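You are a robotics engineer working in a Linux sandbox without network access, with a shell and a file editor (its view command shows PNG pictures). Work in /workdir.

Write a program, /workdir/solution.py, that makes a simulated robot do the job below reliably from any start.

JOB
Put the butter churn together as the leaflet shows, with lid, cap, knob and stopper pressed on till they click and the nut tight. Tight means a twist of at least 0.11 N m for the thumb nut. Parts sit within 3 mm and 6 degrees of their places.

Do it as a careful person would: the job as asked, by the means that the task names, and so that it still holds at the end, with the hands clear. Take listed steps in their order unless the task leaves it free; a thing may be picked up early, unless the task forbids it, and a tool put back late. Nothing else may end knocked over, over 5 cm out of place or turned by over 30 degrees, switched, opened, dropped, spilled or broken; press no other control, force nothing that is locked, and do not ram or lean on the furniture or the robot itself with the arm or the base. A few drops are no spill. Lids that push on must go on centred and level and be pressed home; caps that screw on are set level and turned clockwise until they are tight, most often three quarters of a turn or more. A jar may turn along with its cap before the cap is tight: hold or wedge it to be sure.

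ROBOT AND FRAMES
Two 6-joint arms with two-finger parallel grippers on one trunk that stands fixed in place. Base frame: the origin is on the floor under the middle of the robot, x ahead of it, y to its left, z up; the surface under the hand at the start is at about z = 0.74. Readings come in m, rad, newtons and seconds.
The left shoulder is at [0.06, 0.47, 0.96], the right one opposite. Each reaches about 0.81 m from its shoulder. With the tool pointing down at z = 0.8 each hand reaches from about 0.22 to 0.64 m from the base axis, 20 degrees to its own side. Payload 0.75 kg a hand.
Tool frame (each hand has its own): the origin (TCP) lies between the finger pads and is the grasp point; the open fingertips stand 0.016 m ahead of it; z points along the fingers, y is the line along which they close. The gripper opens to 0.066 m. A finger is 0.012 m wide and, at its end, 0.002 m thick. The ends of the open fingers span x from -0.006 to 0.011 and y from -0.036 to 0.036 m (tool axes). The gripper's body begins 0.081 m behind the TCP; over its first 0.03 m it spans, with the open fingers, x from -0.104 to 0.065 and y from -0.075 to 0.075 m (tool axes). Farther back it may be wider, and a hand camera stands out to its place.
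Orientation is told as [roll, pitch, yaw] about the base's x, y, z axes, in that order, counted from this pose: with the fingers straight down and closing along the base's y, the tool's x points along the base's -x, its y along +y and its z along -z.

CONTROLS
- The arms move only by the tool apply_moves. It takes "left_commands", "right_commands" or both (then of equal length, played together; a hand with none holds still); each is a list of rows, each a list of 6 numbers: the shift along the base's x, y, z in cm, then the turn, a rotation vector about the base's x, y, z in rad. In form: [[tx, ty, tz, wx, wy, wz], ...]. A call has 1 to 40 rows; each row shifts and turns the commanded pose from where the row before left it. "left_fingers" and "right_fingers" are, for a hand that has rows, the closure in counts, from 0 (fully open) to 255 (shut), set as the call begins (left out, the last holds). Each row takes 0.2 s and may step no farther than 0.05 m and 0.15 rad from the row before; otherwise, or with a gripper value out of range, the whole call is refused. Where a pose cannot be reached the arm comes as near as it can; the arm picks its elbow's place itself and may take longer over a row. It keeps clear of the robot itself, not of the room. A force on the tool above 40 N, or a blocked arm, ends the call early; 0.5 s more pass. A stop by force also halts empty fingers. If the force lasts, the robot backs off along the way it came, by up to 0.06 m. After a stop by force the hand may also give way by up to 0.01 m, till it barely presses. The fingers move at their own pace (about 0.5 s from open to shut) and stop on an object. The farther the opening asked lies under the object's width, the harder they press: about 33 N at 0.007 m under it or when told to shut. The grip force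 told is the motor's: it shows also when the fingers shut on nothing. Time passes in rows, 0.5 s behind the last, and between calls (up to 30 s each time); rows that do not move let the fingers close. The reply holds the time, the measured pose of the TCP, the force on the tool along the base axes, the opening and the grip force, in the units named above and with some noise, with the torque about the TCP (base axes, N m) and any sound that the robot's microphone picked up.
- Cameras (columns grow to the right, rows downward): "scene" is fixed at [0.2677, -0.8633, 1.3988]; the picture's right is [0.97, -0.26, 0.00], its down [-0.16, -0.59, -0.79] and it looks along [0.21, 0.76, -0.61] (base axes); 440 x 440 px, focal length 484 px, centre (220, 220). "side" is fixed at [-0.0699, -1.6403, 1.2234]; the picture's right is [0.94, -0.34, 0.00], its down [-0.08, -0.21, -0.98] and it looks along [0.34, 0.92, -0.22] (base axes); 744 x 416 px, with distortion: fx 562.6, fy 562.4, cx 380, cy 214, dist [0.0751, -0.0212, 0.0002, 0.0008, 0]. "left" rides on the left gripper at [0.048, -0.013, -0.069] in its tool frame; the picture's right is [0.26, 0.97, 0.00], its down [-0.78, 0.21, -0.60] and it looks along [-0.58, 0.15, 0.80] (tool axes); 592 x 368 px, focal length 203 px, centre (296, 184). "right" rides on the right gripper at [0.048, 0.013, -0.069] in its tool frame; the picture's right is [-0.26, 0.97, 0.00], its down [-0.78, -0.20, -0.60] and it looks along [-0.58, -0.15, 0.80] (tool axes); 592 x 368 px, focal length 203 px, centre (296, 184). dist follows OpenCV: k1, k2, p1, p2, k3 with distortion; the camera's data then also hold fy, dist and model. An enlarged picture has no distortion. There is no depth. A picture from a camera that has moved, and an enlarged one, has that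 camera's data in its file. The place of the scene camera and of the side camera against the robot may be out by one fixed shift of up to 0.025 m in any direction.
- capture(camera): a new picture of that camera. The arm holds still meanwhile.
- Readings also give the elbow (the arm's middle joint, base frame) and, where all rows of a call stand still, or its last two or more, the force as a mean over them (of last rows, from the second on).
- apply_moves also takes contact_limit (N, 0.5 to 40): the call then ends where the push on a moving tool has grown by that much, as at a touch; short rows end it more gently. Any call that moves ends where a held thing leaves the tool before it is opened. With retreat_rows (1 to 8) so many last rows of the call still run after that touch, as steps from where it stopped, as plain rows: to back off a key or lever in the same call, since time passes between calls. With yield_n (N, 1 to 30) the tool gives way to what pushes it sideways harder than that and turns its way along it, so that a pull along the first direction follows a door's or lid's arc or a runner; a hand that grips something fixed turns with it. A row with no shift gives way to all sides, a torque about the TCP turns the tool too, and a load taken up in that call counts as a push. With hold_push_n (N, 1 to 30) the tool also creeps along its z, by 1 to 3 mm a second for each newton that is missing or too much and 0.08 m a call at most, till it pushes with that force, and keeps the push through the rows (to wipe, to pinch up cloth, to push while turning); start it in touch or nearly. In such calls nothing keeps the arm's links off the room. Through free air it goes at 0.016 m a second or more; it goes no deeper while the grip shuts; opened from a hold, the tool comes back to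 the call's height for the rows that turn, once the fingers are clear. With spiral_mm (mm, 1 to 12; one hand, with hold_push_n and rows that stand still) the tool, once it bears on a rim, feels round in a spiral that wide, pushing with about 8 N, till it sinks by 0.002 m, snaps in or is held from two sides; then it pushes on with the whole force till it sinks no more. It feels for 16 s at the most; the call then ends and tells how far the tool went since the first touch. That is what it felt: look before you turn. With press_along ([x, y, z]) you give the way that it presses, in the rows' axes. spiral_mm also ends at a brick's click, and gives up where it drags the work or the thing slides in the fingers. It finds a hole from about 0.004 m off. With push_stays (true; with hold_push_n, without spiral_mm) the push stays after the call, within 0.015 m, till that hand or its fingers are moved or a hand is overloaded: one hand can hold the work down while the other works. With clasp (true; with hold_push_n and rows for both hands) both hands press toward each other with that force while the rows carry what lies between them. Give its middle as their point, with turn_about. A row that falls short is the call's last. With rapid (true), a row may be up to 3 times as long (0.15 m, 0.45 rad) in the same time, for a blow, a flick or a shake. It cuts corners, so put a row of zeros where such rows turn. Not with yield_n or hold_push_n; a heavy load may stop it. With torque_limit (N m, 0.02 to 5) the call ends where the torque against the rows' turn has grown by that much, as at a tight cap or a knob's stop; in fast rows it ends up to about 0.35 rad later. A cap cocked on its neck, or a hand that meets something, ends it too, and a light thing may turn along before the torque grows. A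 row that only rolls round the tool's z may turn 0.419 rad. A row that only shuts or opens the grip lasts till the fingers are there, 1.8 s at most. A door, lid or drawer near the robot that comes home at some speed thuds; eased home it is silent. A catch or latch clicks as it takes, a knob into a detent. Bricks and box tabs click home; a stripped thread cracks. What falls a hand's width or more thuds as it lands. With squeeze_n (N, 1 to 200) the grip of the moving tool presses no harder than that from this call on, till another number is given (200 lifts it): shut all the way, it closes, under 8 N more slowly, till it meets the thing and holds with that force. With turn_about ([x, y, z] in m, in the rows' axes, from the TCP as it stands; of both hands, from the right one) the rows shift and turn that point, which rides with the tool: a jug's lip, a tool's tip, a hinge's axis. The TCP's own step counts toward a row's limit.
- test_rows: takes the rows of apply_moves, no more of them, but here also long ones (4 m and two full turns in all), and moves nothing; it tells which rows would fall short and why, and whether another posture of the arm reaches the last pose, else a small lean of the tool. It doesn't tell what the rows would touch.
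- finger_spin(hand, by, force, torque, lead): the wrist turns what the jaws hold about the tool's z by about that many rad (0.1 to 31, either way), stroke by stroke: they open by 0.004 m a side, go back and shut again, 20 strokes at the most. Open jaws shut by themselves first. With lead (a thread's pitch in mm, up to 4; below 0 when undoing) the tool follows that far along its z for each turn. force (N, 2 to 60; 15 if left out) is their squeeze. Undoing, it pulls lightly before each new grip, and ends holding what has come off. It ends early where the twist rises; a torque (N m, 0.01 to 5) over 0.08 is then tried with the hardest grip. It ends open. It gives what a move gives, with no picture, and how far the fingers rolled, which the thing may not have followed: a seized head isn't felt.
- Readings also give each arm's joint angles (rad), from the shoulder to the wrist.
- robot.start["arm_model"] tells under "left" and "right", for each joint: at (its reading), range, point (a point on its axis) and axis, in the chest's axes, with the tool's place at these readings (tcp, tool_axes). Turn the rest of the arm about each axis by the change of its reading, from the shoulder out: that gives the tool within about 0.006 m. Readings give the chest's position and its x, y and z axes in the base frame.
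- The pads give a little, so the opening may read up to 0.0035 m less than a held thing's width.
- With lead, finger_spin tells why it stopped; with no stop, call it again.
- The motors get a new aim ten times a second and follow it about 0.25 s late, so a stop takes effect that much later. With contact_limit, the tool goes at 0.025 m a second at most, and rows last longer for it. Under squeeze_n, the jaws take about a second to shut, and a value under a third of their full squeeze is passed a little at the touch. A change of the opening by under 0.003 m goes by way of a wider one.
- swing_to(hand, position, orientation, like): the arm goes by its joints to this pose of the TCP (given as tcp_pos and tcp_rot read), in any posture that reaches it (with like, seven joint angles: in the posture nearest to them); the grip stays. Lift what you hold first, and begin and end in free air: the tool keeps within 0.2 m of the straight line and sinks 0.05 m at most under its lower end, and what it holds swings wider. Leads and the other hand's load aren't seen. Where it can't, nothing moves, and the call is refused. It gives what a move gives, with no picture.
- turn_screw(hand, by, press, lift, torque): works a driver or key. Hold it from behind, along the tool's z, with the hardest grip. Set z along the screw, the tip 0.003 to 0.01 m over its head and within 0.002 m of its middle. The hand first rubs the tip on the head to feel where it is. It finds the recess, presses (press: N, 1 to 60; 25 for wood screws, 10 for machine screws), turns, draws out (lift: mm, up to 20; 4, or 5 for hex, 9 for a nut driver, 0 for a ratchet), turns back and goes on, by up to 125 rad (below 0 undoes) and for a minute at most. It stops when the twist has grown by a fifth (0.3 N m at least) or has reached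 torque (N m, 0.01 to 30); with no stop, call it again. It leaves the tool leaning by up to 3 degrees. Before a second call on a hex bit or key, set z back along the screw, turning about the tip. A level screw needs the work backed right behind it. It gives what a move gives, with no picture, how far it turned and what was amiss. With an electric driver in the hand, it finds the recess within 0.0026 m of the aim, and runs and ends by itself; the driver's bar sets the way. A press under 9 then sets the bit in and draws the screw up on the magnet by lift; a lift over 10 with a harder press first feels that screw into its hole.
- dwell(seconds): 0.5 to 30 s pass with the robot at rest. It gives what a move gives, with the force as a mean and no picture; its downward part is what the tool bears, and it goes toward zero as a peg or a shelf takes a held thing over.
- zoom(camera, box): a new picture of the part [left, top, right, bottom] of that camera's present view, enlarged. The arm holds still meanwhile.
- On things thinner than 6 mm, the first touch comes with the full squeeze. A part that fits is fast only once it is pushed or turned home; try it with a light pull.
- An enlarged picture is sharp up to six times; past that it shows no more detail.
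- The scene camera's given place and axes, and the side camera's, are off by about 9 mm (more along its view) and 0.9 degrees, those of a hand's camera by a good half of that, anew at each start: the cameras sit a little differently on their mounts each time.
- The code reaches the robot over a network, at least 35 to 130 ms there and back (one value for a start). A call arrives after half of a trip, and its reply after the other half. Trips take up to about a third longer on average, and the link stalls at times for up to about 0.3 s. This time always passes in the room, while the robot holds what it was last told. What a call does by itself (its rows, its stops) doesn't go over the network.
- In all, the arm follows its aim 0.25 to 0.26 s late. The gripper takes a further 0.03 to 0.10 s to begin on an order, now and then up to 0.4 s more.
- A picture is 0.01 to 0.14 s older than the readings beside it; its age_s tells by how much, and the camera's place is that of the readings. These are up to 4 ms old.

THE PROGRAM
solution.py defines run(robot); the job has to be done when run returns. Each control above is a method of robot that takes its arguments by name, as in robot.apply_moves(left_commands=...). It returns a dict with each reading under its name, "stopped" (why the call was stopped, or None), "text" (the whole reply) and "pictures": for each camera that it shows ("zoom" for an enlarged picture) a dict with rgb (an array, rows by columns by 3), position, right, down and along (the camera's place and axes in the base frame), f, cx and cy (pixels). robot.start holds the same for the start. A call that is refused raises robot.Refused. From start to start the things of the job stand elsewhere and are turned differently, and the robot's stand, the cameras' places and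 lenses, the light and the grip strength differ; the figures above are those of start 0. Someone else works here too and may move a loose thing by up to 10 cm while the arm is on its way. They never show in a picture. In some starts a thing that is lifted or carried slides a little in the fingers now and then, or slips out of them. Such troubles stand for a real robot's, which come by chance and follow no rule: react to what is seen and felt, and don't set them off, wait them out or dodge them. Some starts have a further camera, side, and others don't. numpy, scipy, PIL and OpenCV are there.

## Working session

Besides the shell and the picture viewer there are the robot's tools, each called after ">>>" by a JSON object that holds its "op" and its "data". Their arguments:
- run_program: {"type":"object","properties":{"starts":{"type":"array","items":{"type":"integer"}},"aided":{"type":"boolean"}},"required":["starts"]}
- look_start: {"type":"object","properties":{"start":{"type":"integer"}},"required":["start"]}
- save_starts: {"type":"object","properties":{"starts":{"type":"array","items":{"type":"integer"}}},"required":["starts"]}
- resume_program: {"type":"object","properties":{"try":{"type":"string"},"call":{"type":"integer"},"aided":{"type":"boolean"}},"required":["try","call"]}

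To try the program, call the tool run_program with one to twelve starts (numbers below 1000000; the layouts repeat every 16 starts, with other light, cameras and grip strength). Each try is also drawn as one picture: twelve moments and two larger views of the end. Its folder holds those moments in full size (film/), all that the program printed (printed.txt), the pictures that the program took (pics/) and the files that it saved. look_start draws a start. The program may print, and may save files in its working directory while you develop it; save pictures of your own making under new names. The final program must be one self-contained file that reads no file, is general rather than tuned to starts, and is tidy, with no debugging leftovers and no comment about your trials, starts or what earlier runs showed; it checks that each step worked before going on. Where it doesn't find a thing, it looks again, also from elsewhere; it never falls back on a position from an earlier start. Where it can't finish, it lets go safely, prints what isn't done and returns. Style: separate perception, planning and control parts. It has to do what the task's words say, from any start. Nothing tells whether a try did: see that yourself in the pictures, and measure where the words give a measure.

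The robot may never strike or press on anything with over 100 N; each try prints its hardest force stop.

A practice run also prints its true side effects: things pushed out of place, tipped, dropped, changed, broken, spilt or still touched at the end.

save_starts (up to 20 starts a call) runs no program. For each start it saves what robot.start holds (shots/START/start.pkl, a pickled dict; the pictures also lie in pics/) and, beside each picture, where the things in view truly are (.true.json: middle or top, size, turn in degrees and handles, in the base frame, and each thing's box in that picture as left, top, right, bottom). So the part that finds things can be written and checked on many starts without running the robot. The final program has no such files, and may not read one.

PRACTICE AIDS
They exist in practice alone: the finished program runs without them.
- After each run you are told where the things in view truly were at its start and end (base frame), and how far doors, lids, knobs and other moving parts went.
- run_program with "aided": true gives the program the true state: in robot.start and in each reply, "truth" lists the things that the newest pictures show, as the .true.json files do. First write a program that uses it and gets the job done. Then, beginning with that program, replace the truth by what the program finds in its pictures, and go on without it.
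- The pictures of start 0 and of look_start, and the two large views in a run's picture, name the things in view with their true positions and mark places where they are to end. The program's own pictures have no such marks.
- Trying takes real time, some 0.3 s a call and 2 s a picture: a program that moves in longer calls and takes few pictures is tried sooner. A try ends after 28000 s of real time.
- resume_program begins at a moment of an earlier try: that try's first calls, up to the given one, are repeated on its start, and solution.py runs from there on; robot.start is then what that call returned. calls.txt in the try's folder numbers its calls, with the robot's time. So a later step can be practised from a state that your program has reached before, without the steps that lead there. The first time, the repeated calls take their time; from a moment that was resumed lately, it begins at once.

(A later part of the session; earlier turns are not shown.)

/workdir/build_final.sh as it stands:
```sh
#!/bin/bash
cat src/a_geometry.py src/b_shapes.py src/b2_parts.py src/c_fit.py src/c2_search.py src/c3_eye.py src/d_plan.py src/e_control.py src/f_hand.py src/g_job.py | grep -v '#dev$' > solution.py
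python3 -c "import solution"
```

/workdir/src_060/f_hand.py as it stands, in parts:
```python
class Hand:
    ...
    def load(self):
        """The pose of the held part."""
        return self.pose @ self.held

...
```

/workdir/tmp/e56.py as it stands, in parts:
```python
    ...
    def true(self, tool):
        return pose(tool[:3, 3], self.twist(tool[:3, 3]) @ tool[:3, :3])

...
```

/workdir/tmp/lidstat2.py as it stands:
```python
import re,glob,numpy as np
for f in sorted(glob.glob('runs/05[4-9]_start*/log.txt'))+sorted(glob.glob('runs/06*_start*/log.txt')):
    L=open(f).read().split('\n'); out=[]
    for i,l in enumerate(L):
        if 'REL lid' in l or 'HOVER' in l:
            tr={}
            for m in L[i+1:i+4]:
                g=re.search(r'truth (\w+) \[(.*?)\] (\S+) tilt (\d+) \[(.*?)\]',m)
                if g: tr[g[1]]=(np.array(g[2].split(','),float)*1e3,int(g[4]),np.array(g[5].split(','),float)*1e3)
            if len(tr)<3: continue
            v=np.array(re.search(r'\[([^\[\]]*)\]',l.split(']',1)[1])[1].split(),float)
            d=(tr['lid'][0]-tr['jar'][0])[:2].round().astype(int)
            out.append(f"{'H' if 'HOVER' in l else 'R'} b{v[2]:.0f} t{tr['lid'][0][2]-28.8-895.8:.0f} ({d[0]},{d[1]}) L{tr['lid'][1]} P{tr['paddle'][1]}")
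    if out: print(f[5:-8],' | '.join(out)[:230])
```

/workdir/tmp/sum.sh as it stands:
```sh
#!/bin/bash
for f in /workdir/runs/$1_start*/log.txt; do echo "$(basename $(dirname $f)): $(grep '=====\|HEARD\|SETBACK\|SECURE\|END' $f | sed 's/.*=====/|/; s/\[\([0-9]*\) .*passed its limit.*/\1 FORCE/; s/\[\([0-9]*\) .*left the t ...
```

```bash
cd /workdir && cp final_052.py solution.py; tmp/sum.sh 060; grep -h "truth cap" runs/060_start165/log.txt | tail -2; grep -h "INSPECT cap" runs/060_start165/log.txt; echo "holds up: $(grep -l 'holds the' runs/060_*/log.txt | wc -l)"; python3 tmp/lidstat2.py | grep ^060 | cut -c1-120
```

```text
060_start160: | jar | paddle | lid 174 snap | gear | cap 257 snap | wheel | nut 366 ! the nut has slid in the fingers | knob 578 snap | stopper 614 snap END cpu 94 
060_start161: | jar 74 LOST None 74 ! stopped in row 7 (right hand): the held thing left the tool; the commanded pose is now the measured one | paddle | lid 203 snap | gear | cap 293 snap 297 LOST None 297 ! stopped in row 4 (right hand): the held thing left the tool; the commanded pose is now the measured one | wheel | nut | knob 605 snap | stopper 653 snap END cpu 95 
060_start162: | jar | paddle | lid 166 snap | gear | cap 279 snap | wheel | nut | knob 527 snap | stopper 569 snap END cpu 83 
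060_start163: | jar | paddle | lid 163 snap | gear 177 ! the gear is not where it was | cap 294 snap | wheel | nut | knob 612 snap | stopper 647 snap END cpu 85 
060_start164: | jar | paddle | lid 123 ! the lid is not where it was 175 snap | gear | cap 295 snap | wheel | nut | knob 560 snap | stopper 598 snap END cpu 83 
060_start165: | jar 57 ! the jar is not where it was | paddle | lid 174 snap | gear | cap 266 snap | wheel | nut | knob 523 snap | stopper 584 snap END cpu 78 
060_start166: | jar 71 ! the gear is in the way | paddle | lid 181 ! the lid is not where it was 241 snap | gear | cap 328 snap | wheel 359 ! the wheel has slid in the fingers | nut 509 LOST None 513 ! stopped in row 40 (right hand): the held thing left the tool; the commanded pose is now the measured one | knob 637 snap | stopper 673 snap END cpu 123 
060_start167: | jar | paddle | lid 184 snap | gear | cap 274 snap | wheel | nut | knob 504 snap | stopper 570 snap END cpu 79 
060_start168: | jar | paddle | lid 173 snap | gear | cap 252 snap | wheel | nut | knob 515 snap | stopper 548 snap END cpu 91 
060_start169: | jar | paddle | lid 208 snap | gear | cap 311 snap | wheel | nut | knob 550 snap | stopper 584 snap END cpu 95 
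060_start170: | jar | paddle | lid 174 snap | gear | cap 297 snap | wheel | nut | knob 518 snap | stopper 555 snap END cpu 88 
060_start171: | jar | paddle | lid 179 snap | gear | cap 265 snap 268 LOST None 268 ! stopped in row 4 (right hand): the held thing left the tool; the commanded pose is now the measured one | wheel 294 LOST None 294 ! stopped in row 9 (right hand): the held thing left the tool; the commanded pose is now the measured one | nut | knob 543 snap | stopper 629 snap END cpu 103 
[264 378s]    truth cap [0.27, -0.005, 0.896] 98.0 tilt 0 [0.889, 0.902]
[272 389s]    truth cap [0.27, -0.005, 0.895] 98.0 tilt 0 [0.888, 0.901]
[272 389s]   INSPECT cap 0.95 0.76 n122 [-0.2  0.2  0.1] tilt 0.1 yaw -149.9 v85
holds up: 0
060_start160 H b7 t5 (1,-1) L0 P0 | R b-19 t-21 (2,-1) L0 P1 | H b7 t-21 (2,-1) L0 P1 | R b-5 t-33 (0,-1) L0 P0
060_start161 H b9 t6 (0,2) L0 P0 | R b-20 t-23 (-2,1) L0 P1 | H b3 t-26 (1,2) L0 P1 | R b-4 t-33 (0,-1) L1 P0
060_start162 H b6 t3 (0,2) L1 P0 | R b-18 t-21 (-1,0) L0 P0 | H b5 t-23 (0,1) L0 P0 | R b-5 t-33 (0,-1) L1 P0
060_start163 H b9 t8 (0,-1) L0 P0 | R b-19 t-21 (0,-1) L0 P0 | H b6 t-22 (0,-2) L0 P1 | R b-6 t-33 (0,0) L0 P0
060_start164 H b8 t7 (0,-4) L0 P0 | R b-18 t-20 (0,-2) L0 P0 | H b4 t-23 (1,-2) L0 P0 | R b-6 t-33 (1,0) L1 P0
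060_start165 H b7 t4 (-2,-2) L0 P0 | R b-18 t-20 (0,0) L0 P0 | H b6 t-23 (1,-1) L0 P0 | R b-5 t-33 (0,-1) L1 P0
060_start166 H b7 t6 (-3,2) L1 P0 | R b-19 t-20 (0,-1) L0 P0 | H b4 t-23 (-1,2) L1 P1 | R b-5 t-33 (0,0) L0 P0
060_start167 H b7 t5 (0,1) L0 P0 | R b-18 t-20 (1,-1) L0 P0 | H b5 t-23 (1,0) L0 P0 | R b-5 t-33 (0,-1) L0 P0
060_start168 H b8 t6 (1,1) L1 P0 | R b-20 t-21 (0,2) L1 P0 | H b3 t-24 (1,1) L0 P0 | R b-6 t-33 (1,0) L0 P0
060_start169 H b7 t5 (-1,-1) L0 P0 | R b-18 t-20 (-1,-1) L0 P0 | H b6 t-22 (0,0) L0 P0 | R b-5 t-33 (0,-1) L1 P0
060_start170 H b8 t6 (2,2) L1 P0 | R b-17 t-20 (-1,1) L1 P0 | H b5 t-23 (2,2) L0 P1 | R b-5 t-33 (0,-1) L1 P0
060_start171 H b6 t4 (-1,1) L0 P0 | R b-18 t-20 (0,2) L0 P0 | H b6 t-22 (1,0) L0 P0 | R b-5 t-33 (0,-1) L1 P0
```

View /workdir/runs/060_start165/film.png

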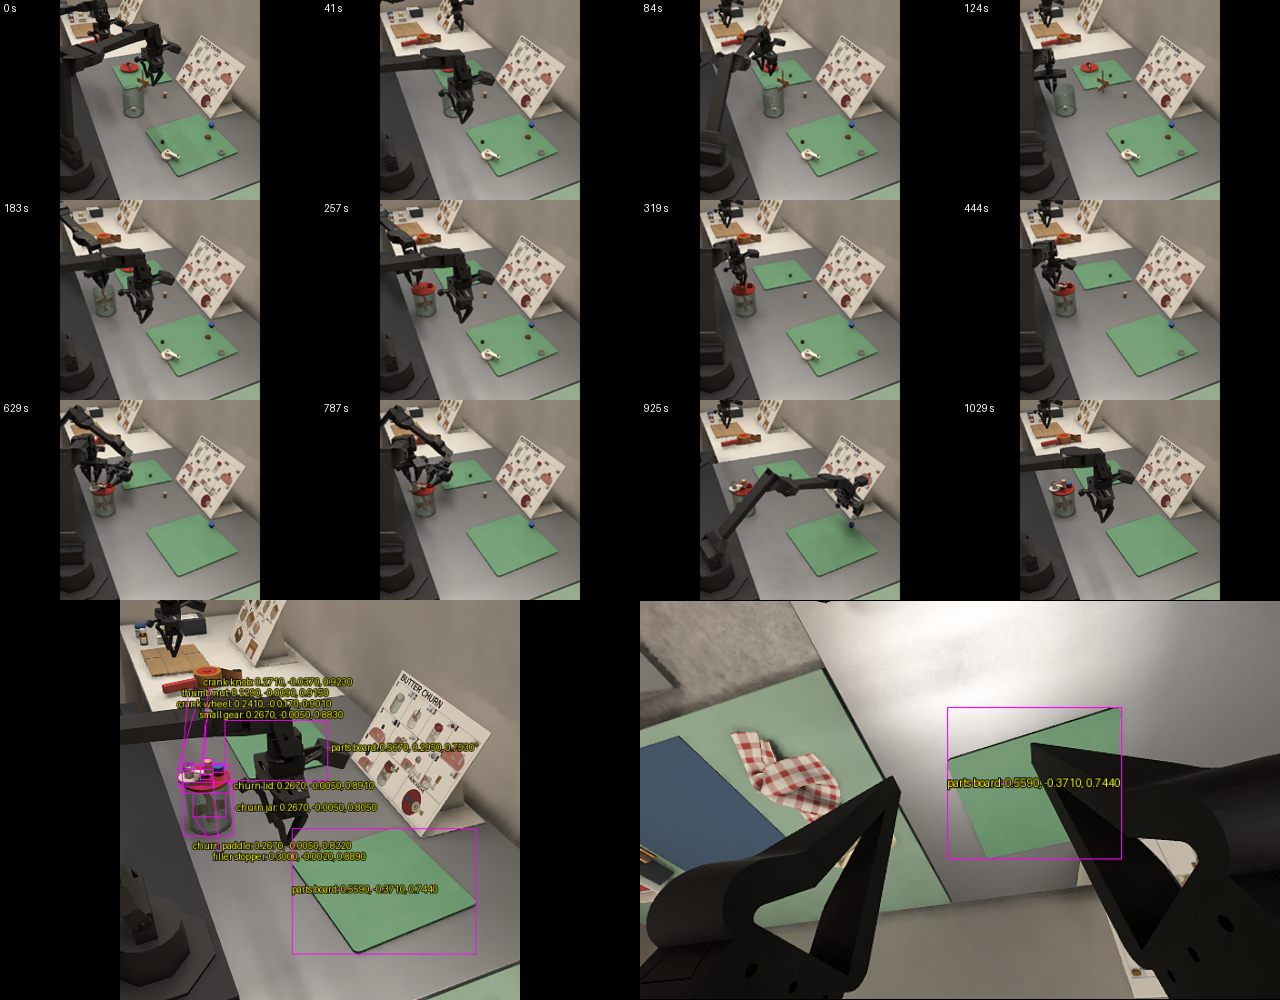

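```bash
cd /workdir && f=$(ls runs/060_start165/v*.jpg | tail -3); python3 tools.py tmp/o.png 3 0.7 $f; for s in 161 171; do echo "-- $s"; grep -B9 -A1 "HEARD None" runs/060_start$s/log.txt | grep -v "truth\|lean" | cut -c1-140 | grep -B8 -A1 "row 4" | head -11; done
```

```text
-- 161
[289 431s]   miss [ 0.45  0.52 -0.17] 0.1 fz 0.7
[291 431s]   load 0.93 0.37 [ 2.1 -0.2 16.7] tilt 179.4 yaw 168.7 0.0151 v92
[292 434s]   lower 8.0 [0.8  0.44 4.45] [0.5 2.5 5. ]
[293 436s]   > apply_moves None HEARD snap
[293 436s]   lower 6.5 [0.97 0.27 0.05] [ 4.2 10.  12. ]
[294 438s]   press 6 [-0.3  3.6 12.2] [273.8   1.8 904.1] 5.0
[295 440s]   eased [-4.4 -8.5  3.3] [273.8   1.4 903.9] 11.5
[296 442s]   opened [-1.3 -0.8  2.8] [273.1   1.9 901.8] 0.0267
[297 443s]   > apply_moves stopped in row 4 (right hand): the held thing left the tool; the commanded pose is now the measured one HEARD Non
[297 443s] SETBACK stopped in row 4 (right hand): the held thing left the tool; the commanded pose is now the measured one 
--
-- 171
[261 398s]   lower 5.6 [ 1.2   1.07 -0.13] [3.6 4.3 8.8]
[263 398s]   load 0.77 0.45 [ 2.9 -0.3 18.7] tilt 179.6 yaw -162.3 0.015 v86
[264 398s] track lid 0.65 1.00 n340 [272.   -2.9 862.5] tilt 0.0 yaw -171.9 v87
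[264 398s]   REL cap [ 1.1  0.3 -0. ] tilt 0.2 yaw 0.0
[265 401s]   > apply_moves None HEARD snap
[265 401s]   press 6 [ 0.8  1.9 12. ] [274.8   0.4 905.8] 3.5
[266 402s]   eased [ 3.6  8.8 11.2] [275.    0.3 905.7] 11.3
[267 404s]   opened [-3.5 -6.2  1.9] [274.3  -0.2 902.7] 0.0268
[268 405s]   > apply_moves stopped in row 4 (right hand): the held thing left the tool; the commanded pose is now the measured one HEARD Non
[268 405s] SETBACK stopped in row 4 (right hand): the held thing left the tool; the commanded pose is now the measured one 
--
```

View /workdir/tmp/o.png

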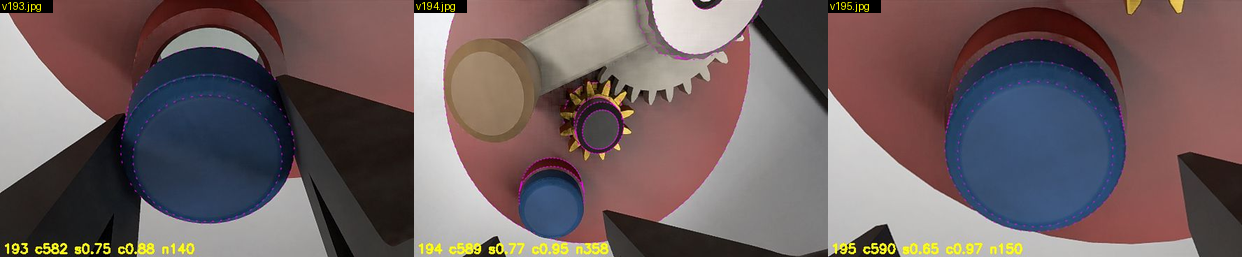

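```bash
cd /workdir && ./build_final.sh && wc -l solution.py && awk 'length>120' solution.py; python3 tmp/unused.py; grep -n "#dev\|log(\|DEV\|open(\|truth\|pickle" solution.py; python3 -m pyflakes solution.py 2>/dev/null; cp solution.py final_061.py; sed -n 1,32p solution.py; grep -n "#" solution.py | grep -v "=====\|----" | cut -c1-150
```

```text
2745 solution.py
unused def run
570:        self.tones = np.log(self.rgb.astype(np.float32) + 20)
820:        self.tones, ground = (np.log(image + np.float32(20)) for image in (rgb, cv2.medianBlur(rgb, 35)))
"""Puts the butter churn together with two arms, guided by the hand cameras.

The file has five parts: geometry, models of the things, perception, planning
and control; the job at the end strings them together. Poses are 4 x 4
matrices, lengths are metres unless a name or comment says millimetres.

Each part of the churn is found by fitting a model of its edges to the hand
cameras' pictures, measured again in the fingers, steered onto its seat by
sight and checked there. Clicks are listened for, and the nut's twist is read
from the wrist.
"""
import contextlib
import copy
import itertools
from functools import partial

import cv2
import numpy as np
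from scipy import ndimage, signal
from scipy.spatial import ConvexHull, cKDTree
from scipy.spatial.transform import Rotation

# =============================================================================
# Geometry
# =============================================================================

MM = 1e-3
DEG = np.pi / 180
X, Y, Z = np.eye(3)
TOOL_DOWN = np.diag([-1.0, 1.0, -1.0])
ALL_ROUND = np.arange(0, 360, 15) * DEG
NO_BURDEN = (0.0, np.zeros(3))
24:# Geometry
199:# Models of the things
390:FARTHEST = 0.8  # no arm reaches the table farther ahead
392:# Distances in mm: the lid's post and filler from its middle, the crank's pin from the wheel's.
396:JAR_WEIGHT = 6.5  # N
544:# Where each part's origin belongs: on which other part, and where in that one's frame (mm).
549:# The round parts that, once on, never shift against another one, with their places in its frame (mm).
558:# Perception
721:# The merit from which a fit counts as the part, and that from which no other stance or place is tried.
724:# Hue in degrees, its tolerance, and the least and greatest saturation of each coloured material.
1143:# Planning
1375:# Control
1398:# A picture in which nothing shows can also end a step by way of an empty array or a singular matrix.
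1400:FULL_SQUEEZE, SOFT_SQUEEZE, LIGHT_SQUEEZE = 200, 10, 5  # N
1579:    BORNE = 16.0  # an upward force (N) that the joints' friction does not explain
1588:        self.easy_lift = 10.6  # the torque (N m) up to which the shoulder lifts without strain
2082:# The job
```

>>> {"op": "run_program", "data": {"starts": [172,173,174,175,176,177,178,179,180,181,182,183]}}

```text
start 172: the program ran to its end; ended at 973 s after 537 calls; force stops 0; side effects: none; picture: runs/061_start172/film.png
truly, at the start (base frame, m): churn jar middle [0.504, 0.036, 0.805], turned -143.0 degrees; churn paddle middle [0.586, 0.393, 0.822], turned 170.0 degrees; small gear middle [0.463, -0.389, 0.753], turned -38.0 degrees; crank wheel middle [0.567, -0.54, 0.765], turned -55.0 degrees; churn lid middle [0.442, 0.372, 0.777], turned 112.0 degrees; shaft cap middle [0.635, -0.129, 0.746], turned 125.0 degrees; thumb nut middle [0.682, -0.42, 0.754], turned -143.0 degrees; crank knob middle [0.447, -0.099, 0.756], turned 84.0 degrees; filler stopper middle [0.601, -0.329, 0.759], turned -166.0 degrees; parts board middle [0.543, 0.299, 0.753], turned -96.0 degrees
truly, at the end (base frame, m): churn jar middle [0.27, 0.004, 0.805], turned -158.0 degrees; churn paddle middle [0.27, 0.004, 0.822], turned 108.0 degrees; small gear middle [0.27, 0.004, 0.883], turned 18.0 degrees; crank wheel middle [0.242, -0.009, 0.901], turned -46.0 degrees; churn lid middle [0.27, 0.004, 0.891], turned -177.0 degrees; shaft cap middle [0.27, 0.004, 0.895], turned -3.0 degrees; thumb nut middle [0.232, 0.002, 0.915], turned -154.0 degrees; crank knob middle [0.267, -0.035, 0.923], turned 113.0 degrees; filler stopper middle [0.304, 0.006, 0.889], turned -133.0 degrees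; parts board middle [0.553, -0.361, 0.744], turned -86.0 degrees; parts board middle [0.543, 0.299, 0.753], turned -96.0 degrees
the nut bears a twist of 0.30 N m
the churn is put together

start 173: the program ran to its end; ended at 1013 s after 563 calls; force stops 0; side effects: none; picture: runs/061_start173/film.png
truly, at the start (base frame, m): churn jar middle [0.517, 0.014, 0.805], turned -95.0 degrees; churn paddle middle [0.618, 0.369, 0.822], turned 123.0 degrees; small gear middle [0.439, -0.256, 0.753], turned 36.0 degrees; crank wheel middle [0.452, -0.473, 0.771], turned -33.0 degrees; churn lid middle [0.475, 0.239, 0.777], turned 83.0 degrees; shaft cap middle [0.529, -0.081, 0.746], turned -43.0 degrees; thumb nut middle [0.58, -0.419, 0.754], turned -176.0 degrees; crank knob middle [0.423, -0.119, 0.756], turned 2.0 degrees; filler stopper middle [0.687, -0.209, 0.759], turned 23.0 degrees; parts board middle [0.572, -0.337, 0.744], turned -90.0 degrees; parts board middle [0.555, 0.296, 0.753], turned -86.0 degrees
truly, at the end (base frame, m): churn jar middle [0.261, -0.008, 0.805], turned -138.0 degrees; churn paddle middle [0.262, -0.008, 0.822], turned 58.0 degrees; small gear middle [0.261, -0.008, 0.883], turned 148.0 degrees; crank wheel middle [0.236, -0.019, 0.902], turned -36.0 degrees; churn lid middle [0.262, -0.008, 0.892], turned -177.0 degrees; shaft cap middle [0.262, -0.008, 0.895], turned 137.0 degrees; thumb nut middle [0.224, -0.01, 0.916], turned -37.0 degrees; crank knob middle [0.265, -0.04, 0.924], turned 25.0 degrees; filler stopper middle [0.296, -0.007, 0.89], turned -154.0 degrees; parts board middle [0.572, -0.337, 0.744], turned -90.0 degrees; parts board middle [0.555, 0.296, 0.753], turned -86.0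 degrees
the nut bears a twist of 0.42 N m
the churn is put together

start 174: the program ran to its end; ended at 963 s after 565 calls; force stops 0; side effects: none; picture: runs/061_start174/film.png
truly, at the start (base frame, m): churn jar middle [0.587, 0.033, 0.805], turned -116.0 degrees; churn paddle middle [0.436, 0.137, 0.814], turned 115.0 degrees; small gear middle [0.466, -0.046, 0.745], turned -100.0 degrees; crank wheel middle [0.509, -0.397, 0.769], turned 3.0 degrees; churn lid middle [0.414, 0.425, 0.777], turned -89.0 degrees; shaft cap middle [0.639, -0.147, 0.754], turned 75.0 degrees; thumb nut middle [0.513, -0.152, 0.754], turned 10.0 degrees; crank knob middle [0.595, -0.105, 0.764], turned 34.0 degrees; filler stopper middle [0.621, -0.314, 0.759], turned -110.0 degrees; checked cloth middle [0.387, -0.745, 0.754]; muslin middle [0.575, -0.716, 0.755]
truly, at the end (base frame, m): churn jar middle [0.272, -0.012, 0.805], turned -154.0 degrees; churn paddle middle [0.272, -0.012, 0.822], turned 92.0 degrees; small gear middle [0.272, -0.012, 0.883], turned -177.0 degrees; crank wheel middle [0.246, -0.024, 0.902], turned -39.0 degrees; churn lid middle [0.272, -0.012, 0.892], turned -176.0 degrees; shaft cap middle [0.272, -0.012, 0.895], turned -100.0 degrees; thumb nut middle [0.234, -0.014, 0.916], turned 118.0 degrees; crank knob middle [0.274, -0.046, 0.924], turned -137.0 degrees; filler stopper middle [0.306, -0.01, 0.89], turned -75.0 degrees; parts board middle [0.545, 0.395, 0.753], turned -87.0 degrees; checked cloth middle [0.387, -0.745, 0.754]
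the nut bears a twist of 0.30 N m
the churn is put together

start 175: the program ran to its end; ended at 1020 s after 603 calls; force stops 0; side effects: none; picture: runs/061_start175/film.png
truly, at the start (base frame, m): churn jar middle [0.622, 0.053, 0.805], turned -4.0 degrees; churn paddle middle [0.486, 0.102, 0.814], turned -89.0 degrees; small gear middle [0.415, -0.082, 0.751], turned -159.0 degrees; crank wheel middle [0.589, -0.339, 0.771], turned 152.0 degrees; churn lid middle [0.541, 0.465, 0.777], turned -119.0 degrees; shaft cap middle [0.471, -0.218, 0.754], turned -38.0 degrees; thumb nut middle [0.498, -0.375, 0.754], turned 17.0 degrees; crank knob middle [0.599, -0.165, 0.764], turned 171.0 degrees; filler stopper middle [0.416, -0.38, 0.759], turned 54.0 degrees; parts board middle [0.554, -0.24, 0.744], turned -94.0 degrees
truly, at the end (base frame, m): churn jar middle [0.277, -0.001, 0.805], turned -52.0 degrees; churn paddle middle [0.277, -0.001, 0.822], turned -119.0 degrees; small gear middle [0.277, 0.0, 0.883], turned -123.0 degrees; crank wheel middle [0.249, -0.014, 0.901], turned -46.0 degrees; churn lid middle [0.277, -0.001, 0.891], turned -176.0 degrees; shaft cap middle [0.277, 0.0, 0.895], turned -20.0 degrees; thumb nut middle [0.239, -0.003, 0.915], turned 139.0 degrees; crank knob middle [0.274, -0.04, 0.923], turned -155.0 degrees; filler stopper middle [0.311, 0.002, 0.889], turned 88.0 degrees; parts board middle [0.531, 0.419, 0.753], turned -71.0 degrees; checked cloth middle [0.387, -0.745, 0.754]
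trying again, as the jar is not where it was
the nut bears a twist of 0.27 N m
the churn is put together

start 176: the program ran to its end; ended at 955 s after 551 calls; force stops 0; side effects: none; picture: runs/061_start176/film.png
truly, at the start (base frame, m): churn jar middle [0.438, -0.024, 0.805], turned 177.0 degrees; churn paddle middle [0.423, 0.212, 0.822], turned 142.0 degrees; small gear middle [0.576, -0.279, 0.753], turned -115.0 degrees; crank wheel middle [0.628, -0.395, 0.771], turned 19.0 degrees; churn lid middle [0.442, 0.406, 0.777], turned -101.0 degrees; shaft cap middle [0.461, -0.371, 0.754], turned 146.0 degrees; thumb nut middle [0.622, -0.189, 0.754], turned 154.0 degrees; crank knob middle [0.658, -0.096, 0.756], turned -125.0 degrees; filler stopper middle [0.559, -0.525, 0.751], turned -61.0 degrees; parts board middle [0.535, 0.319, 0.753], turned -84.0 degrees; parts board middle [0.572, -0.337, 0.744], turned -90.0 degrees
truly, at the end (base frame, m): churn jar middle [0.272, -0.006, 0.805], turned -165.0 degrees; churn paddle middle [0.272, -0.006, 0.822], turned 109.0 degrees; small gear middle [0.272, -0.006, 0.883], turned -70.0 degrees; crank wheel middle [0.245, -0.02, 0.902], turned -45.0 degrees; churn lid middle [0.272, -0.006, 0.892], turned -175.0 degrees; shaft cap middle [0.272, -0.006, 0.895], turned -177.0 degrees; thumb nut middle [0.234, -0.009, 0.916], turned 41.0 degrees; crank knob middle [0.27, -0.045, 0.924], turned 101.0 degrees; filler stopper middle [0.306, -0.003, 0.89], turned 50.0 degrees; parts board middle [0.535, 0.319, 0.753], turned -84.0 degrees; parts board middle [0.572, -0.337, 0.744], turned -90.0 degrees
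the nut bears a twist of 0.26 N m
the churn is put together

start 177: the program ran to its end; ended at 1056 s after 612 calls; force stops 0; side effects: none; picture: runs/061_start177/film.png
truly, at the start (base frame, m): churn jar middle [0.62, -0.094, 0.805], turned -51.0 degrees; churn paddle middle [0.465, -0.034, 0.814], turned 102.0 degrees; small gear middle [0.471, -0.328, 0.753], turned 141.0 degrees; crank wheel middle [0.661, -0.487, 0.771], turned -104.0 degrees; churn lid middle [0.44, 0.326, 0.777], turned 58.0 degrees; shaft cap middle [0.607, -0.575, 0.754], turned 28.0 degrees; thumb nut middle [0.42, -0.29, 0.751], turned -47.0 degrees; crank knob middle [0.657, -0.208, 0.756], turned 104.0 degrees; filler stopper middle [0.642, -0.347, 0.759], turned 122.0 degrees; parts board middle [0.555, -0.455, 0.744], turned -93.0 degrees; parts board middle [0.537, 0.21, 0.753], turned -92.0 degrees
truly, at the end (base frame, m): churn jar middle [0.268, -0.015, 0.805], turned -27.0 degrees; churn paddle middle [0.268, -0.015, 0.822], turned 122.0 degrees; small gear middle [0.268, -0.015, 0.883], turned 122.0 degrees; crank wheel middle [0.243, -0.027, 0.901], turned -34.0 degrees; churn lid middle [0.268, -0.015, 0.891], turned -175.0 degrees; shaft cap middle [0.268, -0.015, 0.895], turned 121.0 degrees; thumb nut middle [0.23, -0.018, 0.915], turned 0.0 degrees; crank knob middle [0.272, -0.047, 0.923], turned -66.0 degrees; filler stopper middle [0.302, -0.012, 0.889], turned 161.0 degrees; parts board middle [0.555, -0.455, 0.744], turned -93.0 degrees
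the nut bears a twist of 0.28 N m
the churn is put together

start 178: the program ran to its end; ended at 1055 s after 568 calls; force stops 0; side effects: none; picture: runs/061_start178/film.png
truly, at the start (base frame, m): churn jar middle [0.478, -0.152, 0.805], turned 96.0 degrees; churn paddle middle [0.625, -0.029, 0.814], turned 91.0 degrees; small gear middle [0.569, -0.163, 0.745], turned 171.0 degrees; crank wheel middle [0.631, -0.504, 0.771], turned -131.0 degrees; churn lid middle [0.492, 0.31, 0.777], turned 45.0 degrees; shaft cap middle [0.527, -0.529, 0.754], turned 119.0 degrees; thumb nut middle [0.484, -0.46, 0.754], turned -9.0 degrees; crank knob middle [0.788, -0.417, 0.756], turned -24.0 degrees; filler stopper middle [0.42, -0.397, 0.759], turned -57.0 degrees; parts board middle [0.557, -0.481, 0.744], turned -84.0 degrees; parts board middle [0.534, 0.222, 0.753], turned -106.0 degrees
truly, at the end (base frame, m): churn jar middle [0.269, 0.004, 0.805], turned 131.0 degrees; churn paddle middle [0.269, 0.004, 0.822], turned -163.0 degrees; small gear middle [0.269, 0.004, 0.883], turned -164.0 degrees; crank wheel middle [0.243, -0.009, 0.902], turned -41.0 degrees; churn lid middle [0.27, 0.004, 0.892], turned -176.0 degrees; shaft cap middle [0.269, 0.004, 0.895], turned -177.0 degrees; thumb nut middle [0.232, 0.001, 0.916], turned 130.0 degrees; crank knob middle [0.27, -0.032, 0.924], turned -152.0 degrees; filler stopper middle [0.303, 0.007, 0.89], turned -21.0 degrees; parts board middle [0.557, -0.481, 0.744], turned -84.0 degrees
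trying again, as the lid is not where it was
the nut bears a twist of 0.29 N m
the churn is put together

start 179: the program ran to its end; ended at 1187 s after 681 calls; force stops 0; side effects: none; picture: runs/061_start179/film.png
truly, at the start (base frame, m): churn jar middle [0.397, 0.076, 0.805], turned 124.0 degrees; churn paddle middle [0.642, 0.29, 0.822], turned 9.0 degrees; small gear middle [0.561, -0.293, 0.753], turned 34.0 degrees; crank wheel middle [0.711, -0.268, 0.771], turned -158.0 degrees; churn lid middle [0.463, 0.386, 0.777], turned -175.0 degrees; shaft cap middle [0.642, -0.16, 0.754], turned -116.0 degrees; thumb nut middle [0.565, -0.147, 0.754], turned -143.0 degrees; crank knob middle [0.641, 0.087, 0.756], turned 166.0 degrees; filler stopper middle [0.586, -0.361, 0.759], turned 24.0 degrees; parts board middle [0.561, -0.23, 0.744], turned -93.0 degrees
truly, at the end (base frame, m): churn jar middle [0.274, 0.003, 0.805], turned 114.0 degrees; churn paddle middle [0.274, 0.003, 0.822], turned -45.0 degrees; small gear middle [0.274, 0.002, 0.883], turned 45.0 degrees; crank wheel middle [0.245, 0.012, 0.901], turned 52.0 degrees; churn lid middle [0.274, 0.003, 0.891], turned -175.0 degrees; shaft cap middle [0.274, 0.003, 0.895], turned 68.0 degrees; thumb nut middle [0.236, 0.0, 0.915], turned -97.0 degrees; crank knob middle [0.267, 0.04, 0.923], turned -24.0 degrees; filler stopper middle [0.308, 0.006, 0.889], turned 13.0 degrees; parts board middle [0.539, 0.411, 0.753], turned -81.0 degrees; checked cloth middle [0.387, -0.745, 0.754]
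trying again, as stopped in row 11 (left hand): the held thing left the tool; the commanded pose is now the measured one
the nut bears a twist of 0.27 N m
the churn is put together

start 180: the program ran to its end; ended at 1100 s after 597 calls; force stops 0; side effects: none; picture: runs/061_start180/film.png
truly, at the start (base frame, m): churn jar middle [0.438, -0.094, 0.805], turned 179.0 degrees; churn paddle middle [0.615, 0.005, 0.814], turned 43.0 degrees; small gear middle [0.587, -0.335, 0.753], turned -98.0 degrees; crank wheel middle [0.742, -0.347, 0.763], turned -171.0 degrees; churn lid middle [0.48, 0.356, 0.777], turned -36.0 degrees; shaft cap middle [0.566, -0.117, 0.746], turned -109.0 degrees; thumb nut middle [0.409, -0.221, 0.754], turned 61.0 degrees; crank knob middle [0.622, -0.123, 0.756], turned -123.0 degrees; filler stopper middle [0.452, -0.373, 0.759], turned -175.0 degrees; parts board middle [0.539, -0.356, 0.744], turned -98.0 degrees; parts board middle [0.556, 0.277, 0.753], turned -94.0 degrees
truly, at the end (base frame, m): churn jar middle [0.269, -0.018, 0.805], turned -159.0 degrees; churn paddle middle [0.269, -0.018, 0.822], turned 139.0 degrees; small gear middle [0.269, -0.018, 0.883], turned -127.0 degrees; crank wheel middle [0.242, -0.032, 0.902], turned -46.0 degrees; churn lid middle [0.269, -0.018, 0.892], turned -176.0 degrees; shaft cap middle [0.269, -0.018, 0.895], turned 94.0 degrees; thumb nut middle [0.231, -0.021, 0.916], turned -135.0 degrees; crank knob middle [0.267, -0.057, 0.924], turned 69.0 degrees; filler stopper middle [0.303, -0.016, 0.89], turned -154.0 degrees; parts board middle [0.539, -0.356, 0.744], turned -98.0 degrees; parts board middle [0.556, 0.277, 0.753], turned -94.0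 degrees
trying again, as stopped in row 4 (right hand): the held thing left the tool; the commanded pose is now the measured one
the nut bears a twist of 0.57 N m
the churn is put together

start 181: the program ran to its end; ended at 989 s after 543 calls; force stops 0; side effects: none; picture: runs/061_start181/film.png
truly, at the start (base frame, m): churn jar middle [0.4, -0.065, 0.805], turned 91.0 degrees; churn paddle middle [0.506, 0.089, 0.814], turned 30.0 degrees; small gear middle [0.643, -0.385, 0.753], turned 85.0 degrees; crank wheel middle [0.435, -0.434, 0.771], turned -58.0 degrees; churn lid middle [0.516, 0.374, 0.777], turned -101.0 degrees; shaft cap middle [0.441, -0.338, 0.754], turned 63.0 degrees; thumb nut middle [0.643, -0.492, 0.754], turned -78.0 degrees; crank knob middle [0.6, -0.002, 0.756], turned 149.0 degrees; filler stopper middle [0.696, -0.327, 0.759], turned -175.0 degrees; parts board middle [0.567, 0.295, 0.753], turned -90.0 degrees; parts board middle [0.559, -0.371, 0.744], turned -86.0 degrees
truly, at the end (base frame, m): churn jar middle [0.262, -0.006, 0.805], turned 107.0 degrees; churn paddle middle [0.262, -0.006, 0.822], turned 4.0 degrees; small gear middle [0.262, -0.006, 0.883], turned 93.0 degrees; crank wheel middle [0.236, -0.018, 0.902], turned -38.0 degrees; churn lid middle [0.262, -0.006, 0.892], turned -176.0 degrees; shaft cap middle [0.262, -0.006, 0.895], turned 96.0 degrees; thumb nut middle [0.224, -0.009, 0.916], turned 62.0 degrees; crank knob middle [0.264, -0.04, 0.924], turned -40.0 degrees; filler stopper middle [0.296, -0.003, 0.89], turned 11.0 degrees; parts board middle [0.559, -0.371, 0.744], turned -86.0 degrees; parts board middle [0.567, 0.295, 0.753], turned -90.0 degrees
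the nut bears a twist of 0.28 N m
the churn is put together

start 182: the program ran to its end; ended at 1086 s after 584 calls; force stops 0; side effects: none; picture: runs/061_start182/film.png
truly, at the start (base frame, m): churn jar middle [0.572, -0.01, 0.805], turned -92.0 degrees; churn paddle middle [0.587, 0.163, 0.822], turned -116.0 degrees; small gear middle [0.462, 0.017, 0.745], turned 86.0 degrees; crank wheel middle [0.537, -0.386, 0.771], turned -161.0 degrees; churn lid middle [0.512, 0.284, 0.777], turned 75.0 degrees; shaft cap middle [0.368, -0.457, 0.746], turned -175.0 degrees; thumb nut middle [0.541, -0.165, 0.754], turned 0.0 degrees; crank knob middle [0.504, -0.128, 0.756], turned 160.0 degrees; filler stopper middle [0.622, -0.417, 0.759], turned -58.0 degrees; parts board middle [0.56, 0.298, 0.753], turned -90.0 degrees
truly, at the end (base frame, m): churn jar middle [0.272, -0.009, 0.805], turned -77.0 degrees; churn paddle middle [0.272, -0.008, 0.822], turned -143.0 degrees; small gear middle [0.273, -0.008, 0.883], turned 127.0 degrees; crank wheel middle [0.243, -0.022, 0.901], turned -55.0 degrees; churn lid middle [0.272, -0.009, 0.891], turned -178.0 degrees; shaft cap middle [0.272, -0.008, 0.895], turned -127.0 degrees; thumb nut middle [0.234, -0.01, 0.915], turned 106.0 degrees; crank knob middle [0.263, -0.051, 0.923], turned 179.0 degrees; filler stopper middle [0.306, -0.007, 0.889], turned -100.0 degrees; parts board middle [0.56, 0.298, 0.753], turned -90.0 degrees; parts board middle [0.572, -0.287, 0.744], turned -90.0 degrees; checked cloth middle [0.387, -0.795, 0.754]
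trying again, as the knob is in the way
the nut bears a twist of 0.32 N m
the churn is put together

start 183: the program ran to its end; ended at 1071 s after 608 calls; force stops 0; side effects: none; picture: runs/061_start183/film.png
truly, at the start (base frame, m): churn jar middle [0.607, 0.099, 0.805], turned 126.0 degrees; churn paddle middle [0.53, 0.265, 0.822], turned -121.0 degrees; small gear middle [0.545, -0.136, 0.753], turned 2.0 degrees; crank wheel middle [0.646, -0.333, 0.771], turned 23.0 degrees; churn lid middle [0.653, 0.424, 0.777], turned -90.0 degrees; shaft cap middle [0.385, -0.019, 0.746], turned 31.0 degrees; thumb nut middle [0.532, -0.304, 0.754], turned 154.0 degrees; crank knob middle [0.435, -0.094, 0.764], turned -74.0 degrees; filler stopper middle [0.572, -0.385, 0.752], turned -3.0 degrees; parts board middle [0.536, -0.225, 0.744], turned -78.0 degrees; parts board middle [0.572, 0.373, 0.753], turned -90.0 degrees
truly, at the end (base frame, m): churn jar middle [0.277, 0.009, 0.805], turned 91.0 degrees; churn paddle middle [0.277, 0.009, 0.822], turned -159.0 degrees; small gear middle [0.278, 0.009, 0.883], turned -69.0 degrees; crank wheel middle [0.251, -0.005, 0.901], turned -43.0 degrees; churn lid middle [0.277, 0.009, 0.891], turned -175.0 degrees; shaft cap middle [0.277, 0.009, 0.895], turned 39.0 degrees; thumb nut middle [0.24, 0.005, 0.915], turned -79.0 degrees; crank knob middle [0.277, -0.029, 0.923], turned -54.0 degrees; filler stopper middle [0.311, 0.012, 0.889], turned -44.0 degrees; checked cloth middle [0.387, -0.745, 0.754]; parts board middle [0.572, 0.373, 0.753], turned -90.0 degrees
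the nut bears a twist of 0.26 N m
the churn is put together
```

```bash
cd /workdir && cmp solution.py final_061.py && echo "identical to final_061.py" && python3 -c "import ast;ast.parse(open('solution.py').read());print('parses')" && wc -l solution.py && grep -nE "open\(|pickle|np\.load|imread|truth|\.true\.json" solution.py | head; ls; cat tmp/sum.sh
```

```text
identical to final_061.py
parses
2745 solution.py
an5.py
build.sh
build_final.sh
calib.py
calib_shapes.py
devbuild.sh
dv.py
exp1.py
exp2.py
exp3.py
exp4.py
exp5.py
exp6.py
exp7.py
exp8.py
final_052.py
final_061.py
job1.py
job2.py
job3.py
job4.py
job5.py
job6.py
job7.py
ld.py
meas.py
pics
runs
shots
solution.py
src
src_036
src_037
src_040
src_045
src_047
src_048
src_049
src_050
src_051
src_052
src_056
src_057
src_060
src_old
start0
tmp
tools.py
#!/bin/bash
for f in /workdir/runs/$1_start*/log.txt; do echo "$(basename $(dirname $f)): $(grep '=====\|HEARD\|SETBACK\|SECURE\|END' $f | sed 's/.*=====/|/; s/\[\([0-9]*\) .*passed its limit.*/\1 FORCE/; s/\[\([0-9]*\) .*left the tool.*HEARD/\1 LOST/; s/\[\([0-9]*\) .*HEARD None//; s/\[\([0-9]*\) .*HEARD/\1/; s/\[\([0-9]*\) .*SETBACK/\1 !/; s/.*\(SECURE\)/\1/; s/.*END.*cpu/END cpu/' | tr '\n' ' ' | sed 's/  */ /g' | cut -c1-600)"; done
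```

```bash
cd /workdir && ls runs | grep '^061' ; for s in 175 178 179 180 182; do d=$(ls -d runs/061*_start$s* 2>/dev/null | head -1); echo "== $d"; ls $d; cat $d/printed.txt | cut -c1-300; done
```

```text
061_start172
061_start173
061_start174
061_start175
061_start176
061_start177
061_start178
061_start179
061_start180
061_start181
061_start182
061_start183
== runs/061_start175
calls.txt
film
film.png
pics
printed.txt
solution.py
trying again, as the jar is not where it was
the nut bears a twist of 0.27 N m
the churn is put together
== runs/061_start178
calls.txt
film
film.png
pics
printed.txt
solution.py
trying again, as the lid is not where it was
the nut bears a twist of 0.29 N m
the churn is put together
== runs/061_start179
calls.txt
film
film.png
pics
printed.txt
solution.py
trying again, as stopped in row 11 (left hand): the held thing left the tool; the commanded pose is now the measured one
the nut bears a twist of 0.27 N m
the churn is put together
== runs/061_start180
calls.txt
film
film.png
pics
printed.txt
solution.py
trying again, as stopped in row 4 (right hand): the held thing left the tool; the commanded pose is now the measured one
the nut bears a twist of 0.57 N m
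the churn is put together
== runs/061_start182
calls.txt
film
film.png
pics
printed.txt
solution.py
trying again, as the knob is in the way
the nut bears a twist of 0.32 N m
the churn is put together
```

>>> {"op": "save_starts", "data": {"starts": [175]}}

```text
shots/175: start.pkl, pics/000_scene.true.json, pics/000_right.true.json, pics/000_left.true.json, pics/000_side.true.json
```

```bash
cd /workdir && python3 - <<'E'
import json,glob
for f in sorted(glob.glob('shots/175/pics/*.true.json')):
    d=json.load(open(f))
    items = d if isinstance(d,list) else d.get('things',d)
    print(f)
    for it in (items if isinstance(items,list) else items.items()):
        s=json.dumps(it)
        if 'board' in s: print('  ',s[:300])
E
for s in 179 180; do echo "== $s"; wc -l runs/061_start$s/calls.txt; grep -n -i -B4 -A6 "left the tool" runs/061_start$s/calls.txt | cut -c1-260; ls runs/061_start$s/film; done; head -5 runs/061_start179/calls.txt | cut -c1-250
```

```text
shots/175/pics/000_left.true.json
   {"name": "parts board", "centre": [0.554, -0.24, 0.744], "size": [0.3, 0.3, 0.008], "yaw": -94.0, "tilt": 0, "foot_top_z": [0.74, 0.748], "box": [7, 80, 195, 228]}
shots/175/pics/000_right.true.json
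   {"name": "parts board", "centre": [0.554, -0.24, 0.744], "size": [0.3, 0.3, 0.008], "yaw": -94.0, "tilt": 0, "foot_top_z": [0.74, 0.748], "box": [214, 79, 398, 231]}
shots/175/pics/000_scene.true.json
   {"name": "parts board", "centre": [0.554, -0.24, 0.744], "size": [0.3, 0.3, 0.008], "yaw": -94.0, "tilt": 0, "foot_top_z": [0.74, 0.748], "box": [205, 97, 359, 193]}
shots/175/pics/000_side.true.json
   {"name": "parts board", "centre": [0.554, -0.24, 0.744], "size": [0.3, 0.3, 0.008], "yaw": -94.0, "tilt": 0, "foot_top_z": [0.74, 0.748], "box": [298, 248, 535, 430]}
== 179
681 runs/061_start179/calls.txt
00_0s.png
01_40s.png
02_92s.png
03_131s.png
04_189s.png
05_269s.png
06_416s.png
07_574s.png
08_711s.png
09_845s.png
10_1054s.png
11_1187s.png
== 180
597 runs/061_start180/calls.txt
00_0s.png
01_41s.png
02_75s.png
03_115s.png
04_167s.png
05_237s.png
06_372s.png
07_522s.png
08_691s.png
09_824s.png
10_962s.png
11_1100s.png
1 4.5 s apply_moves
2 9.5 s apply_moves
3 11.3 s apply_moves
4 11.4 s capture
5 11.5 s zoom
```

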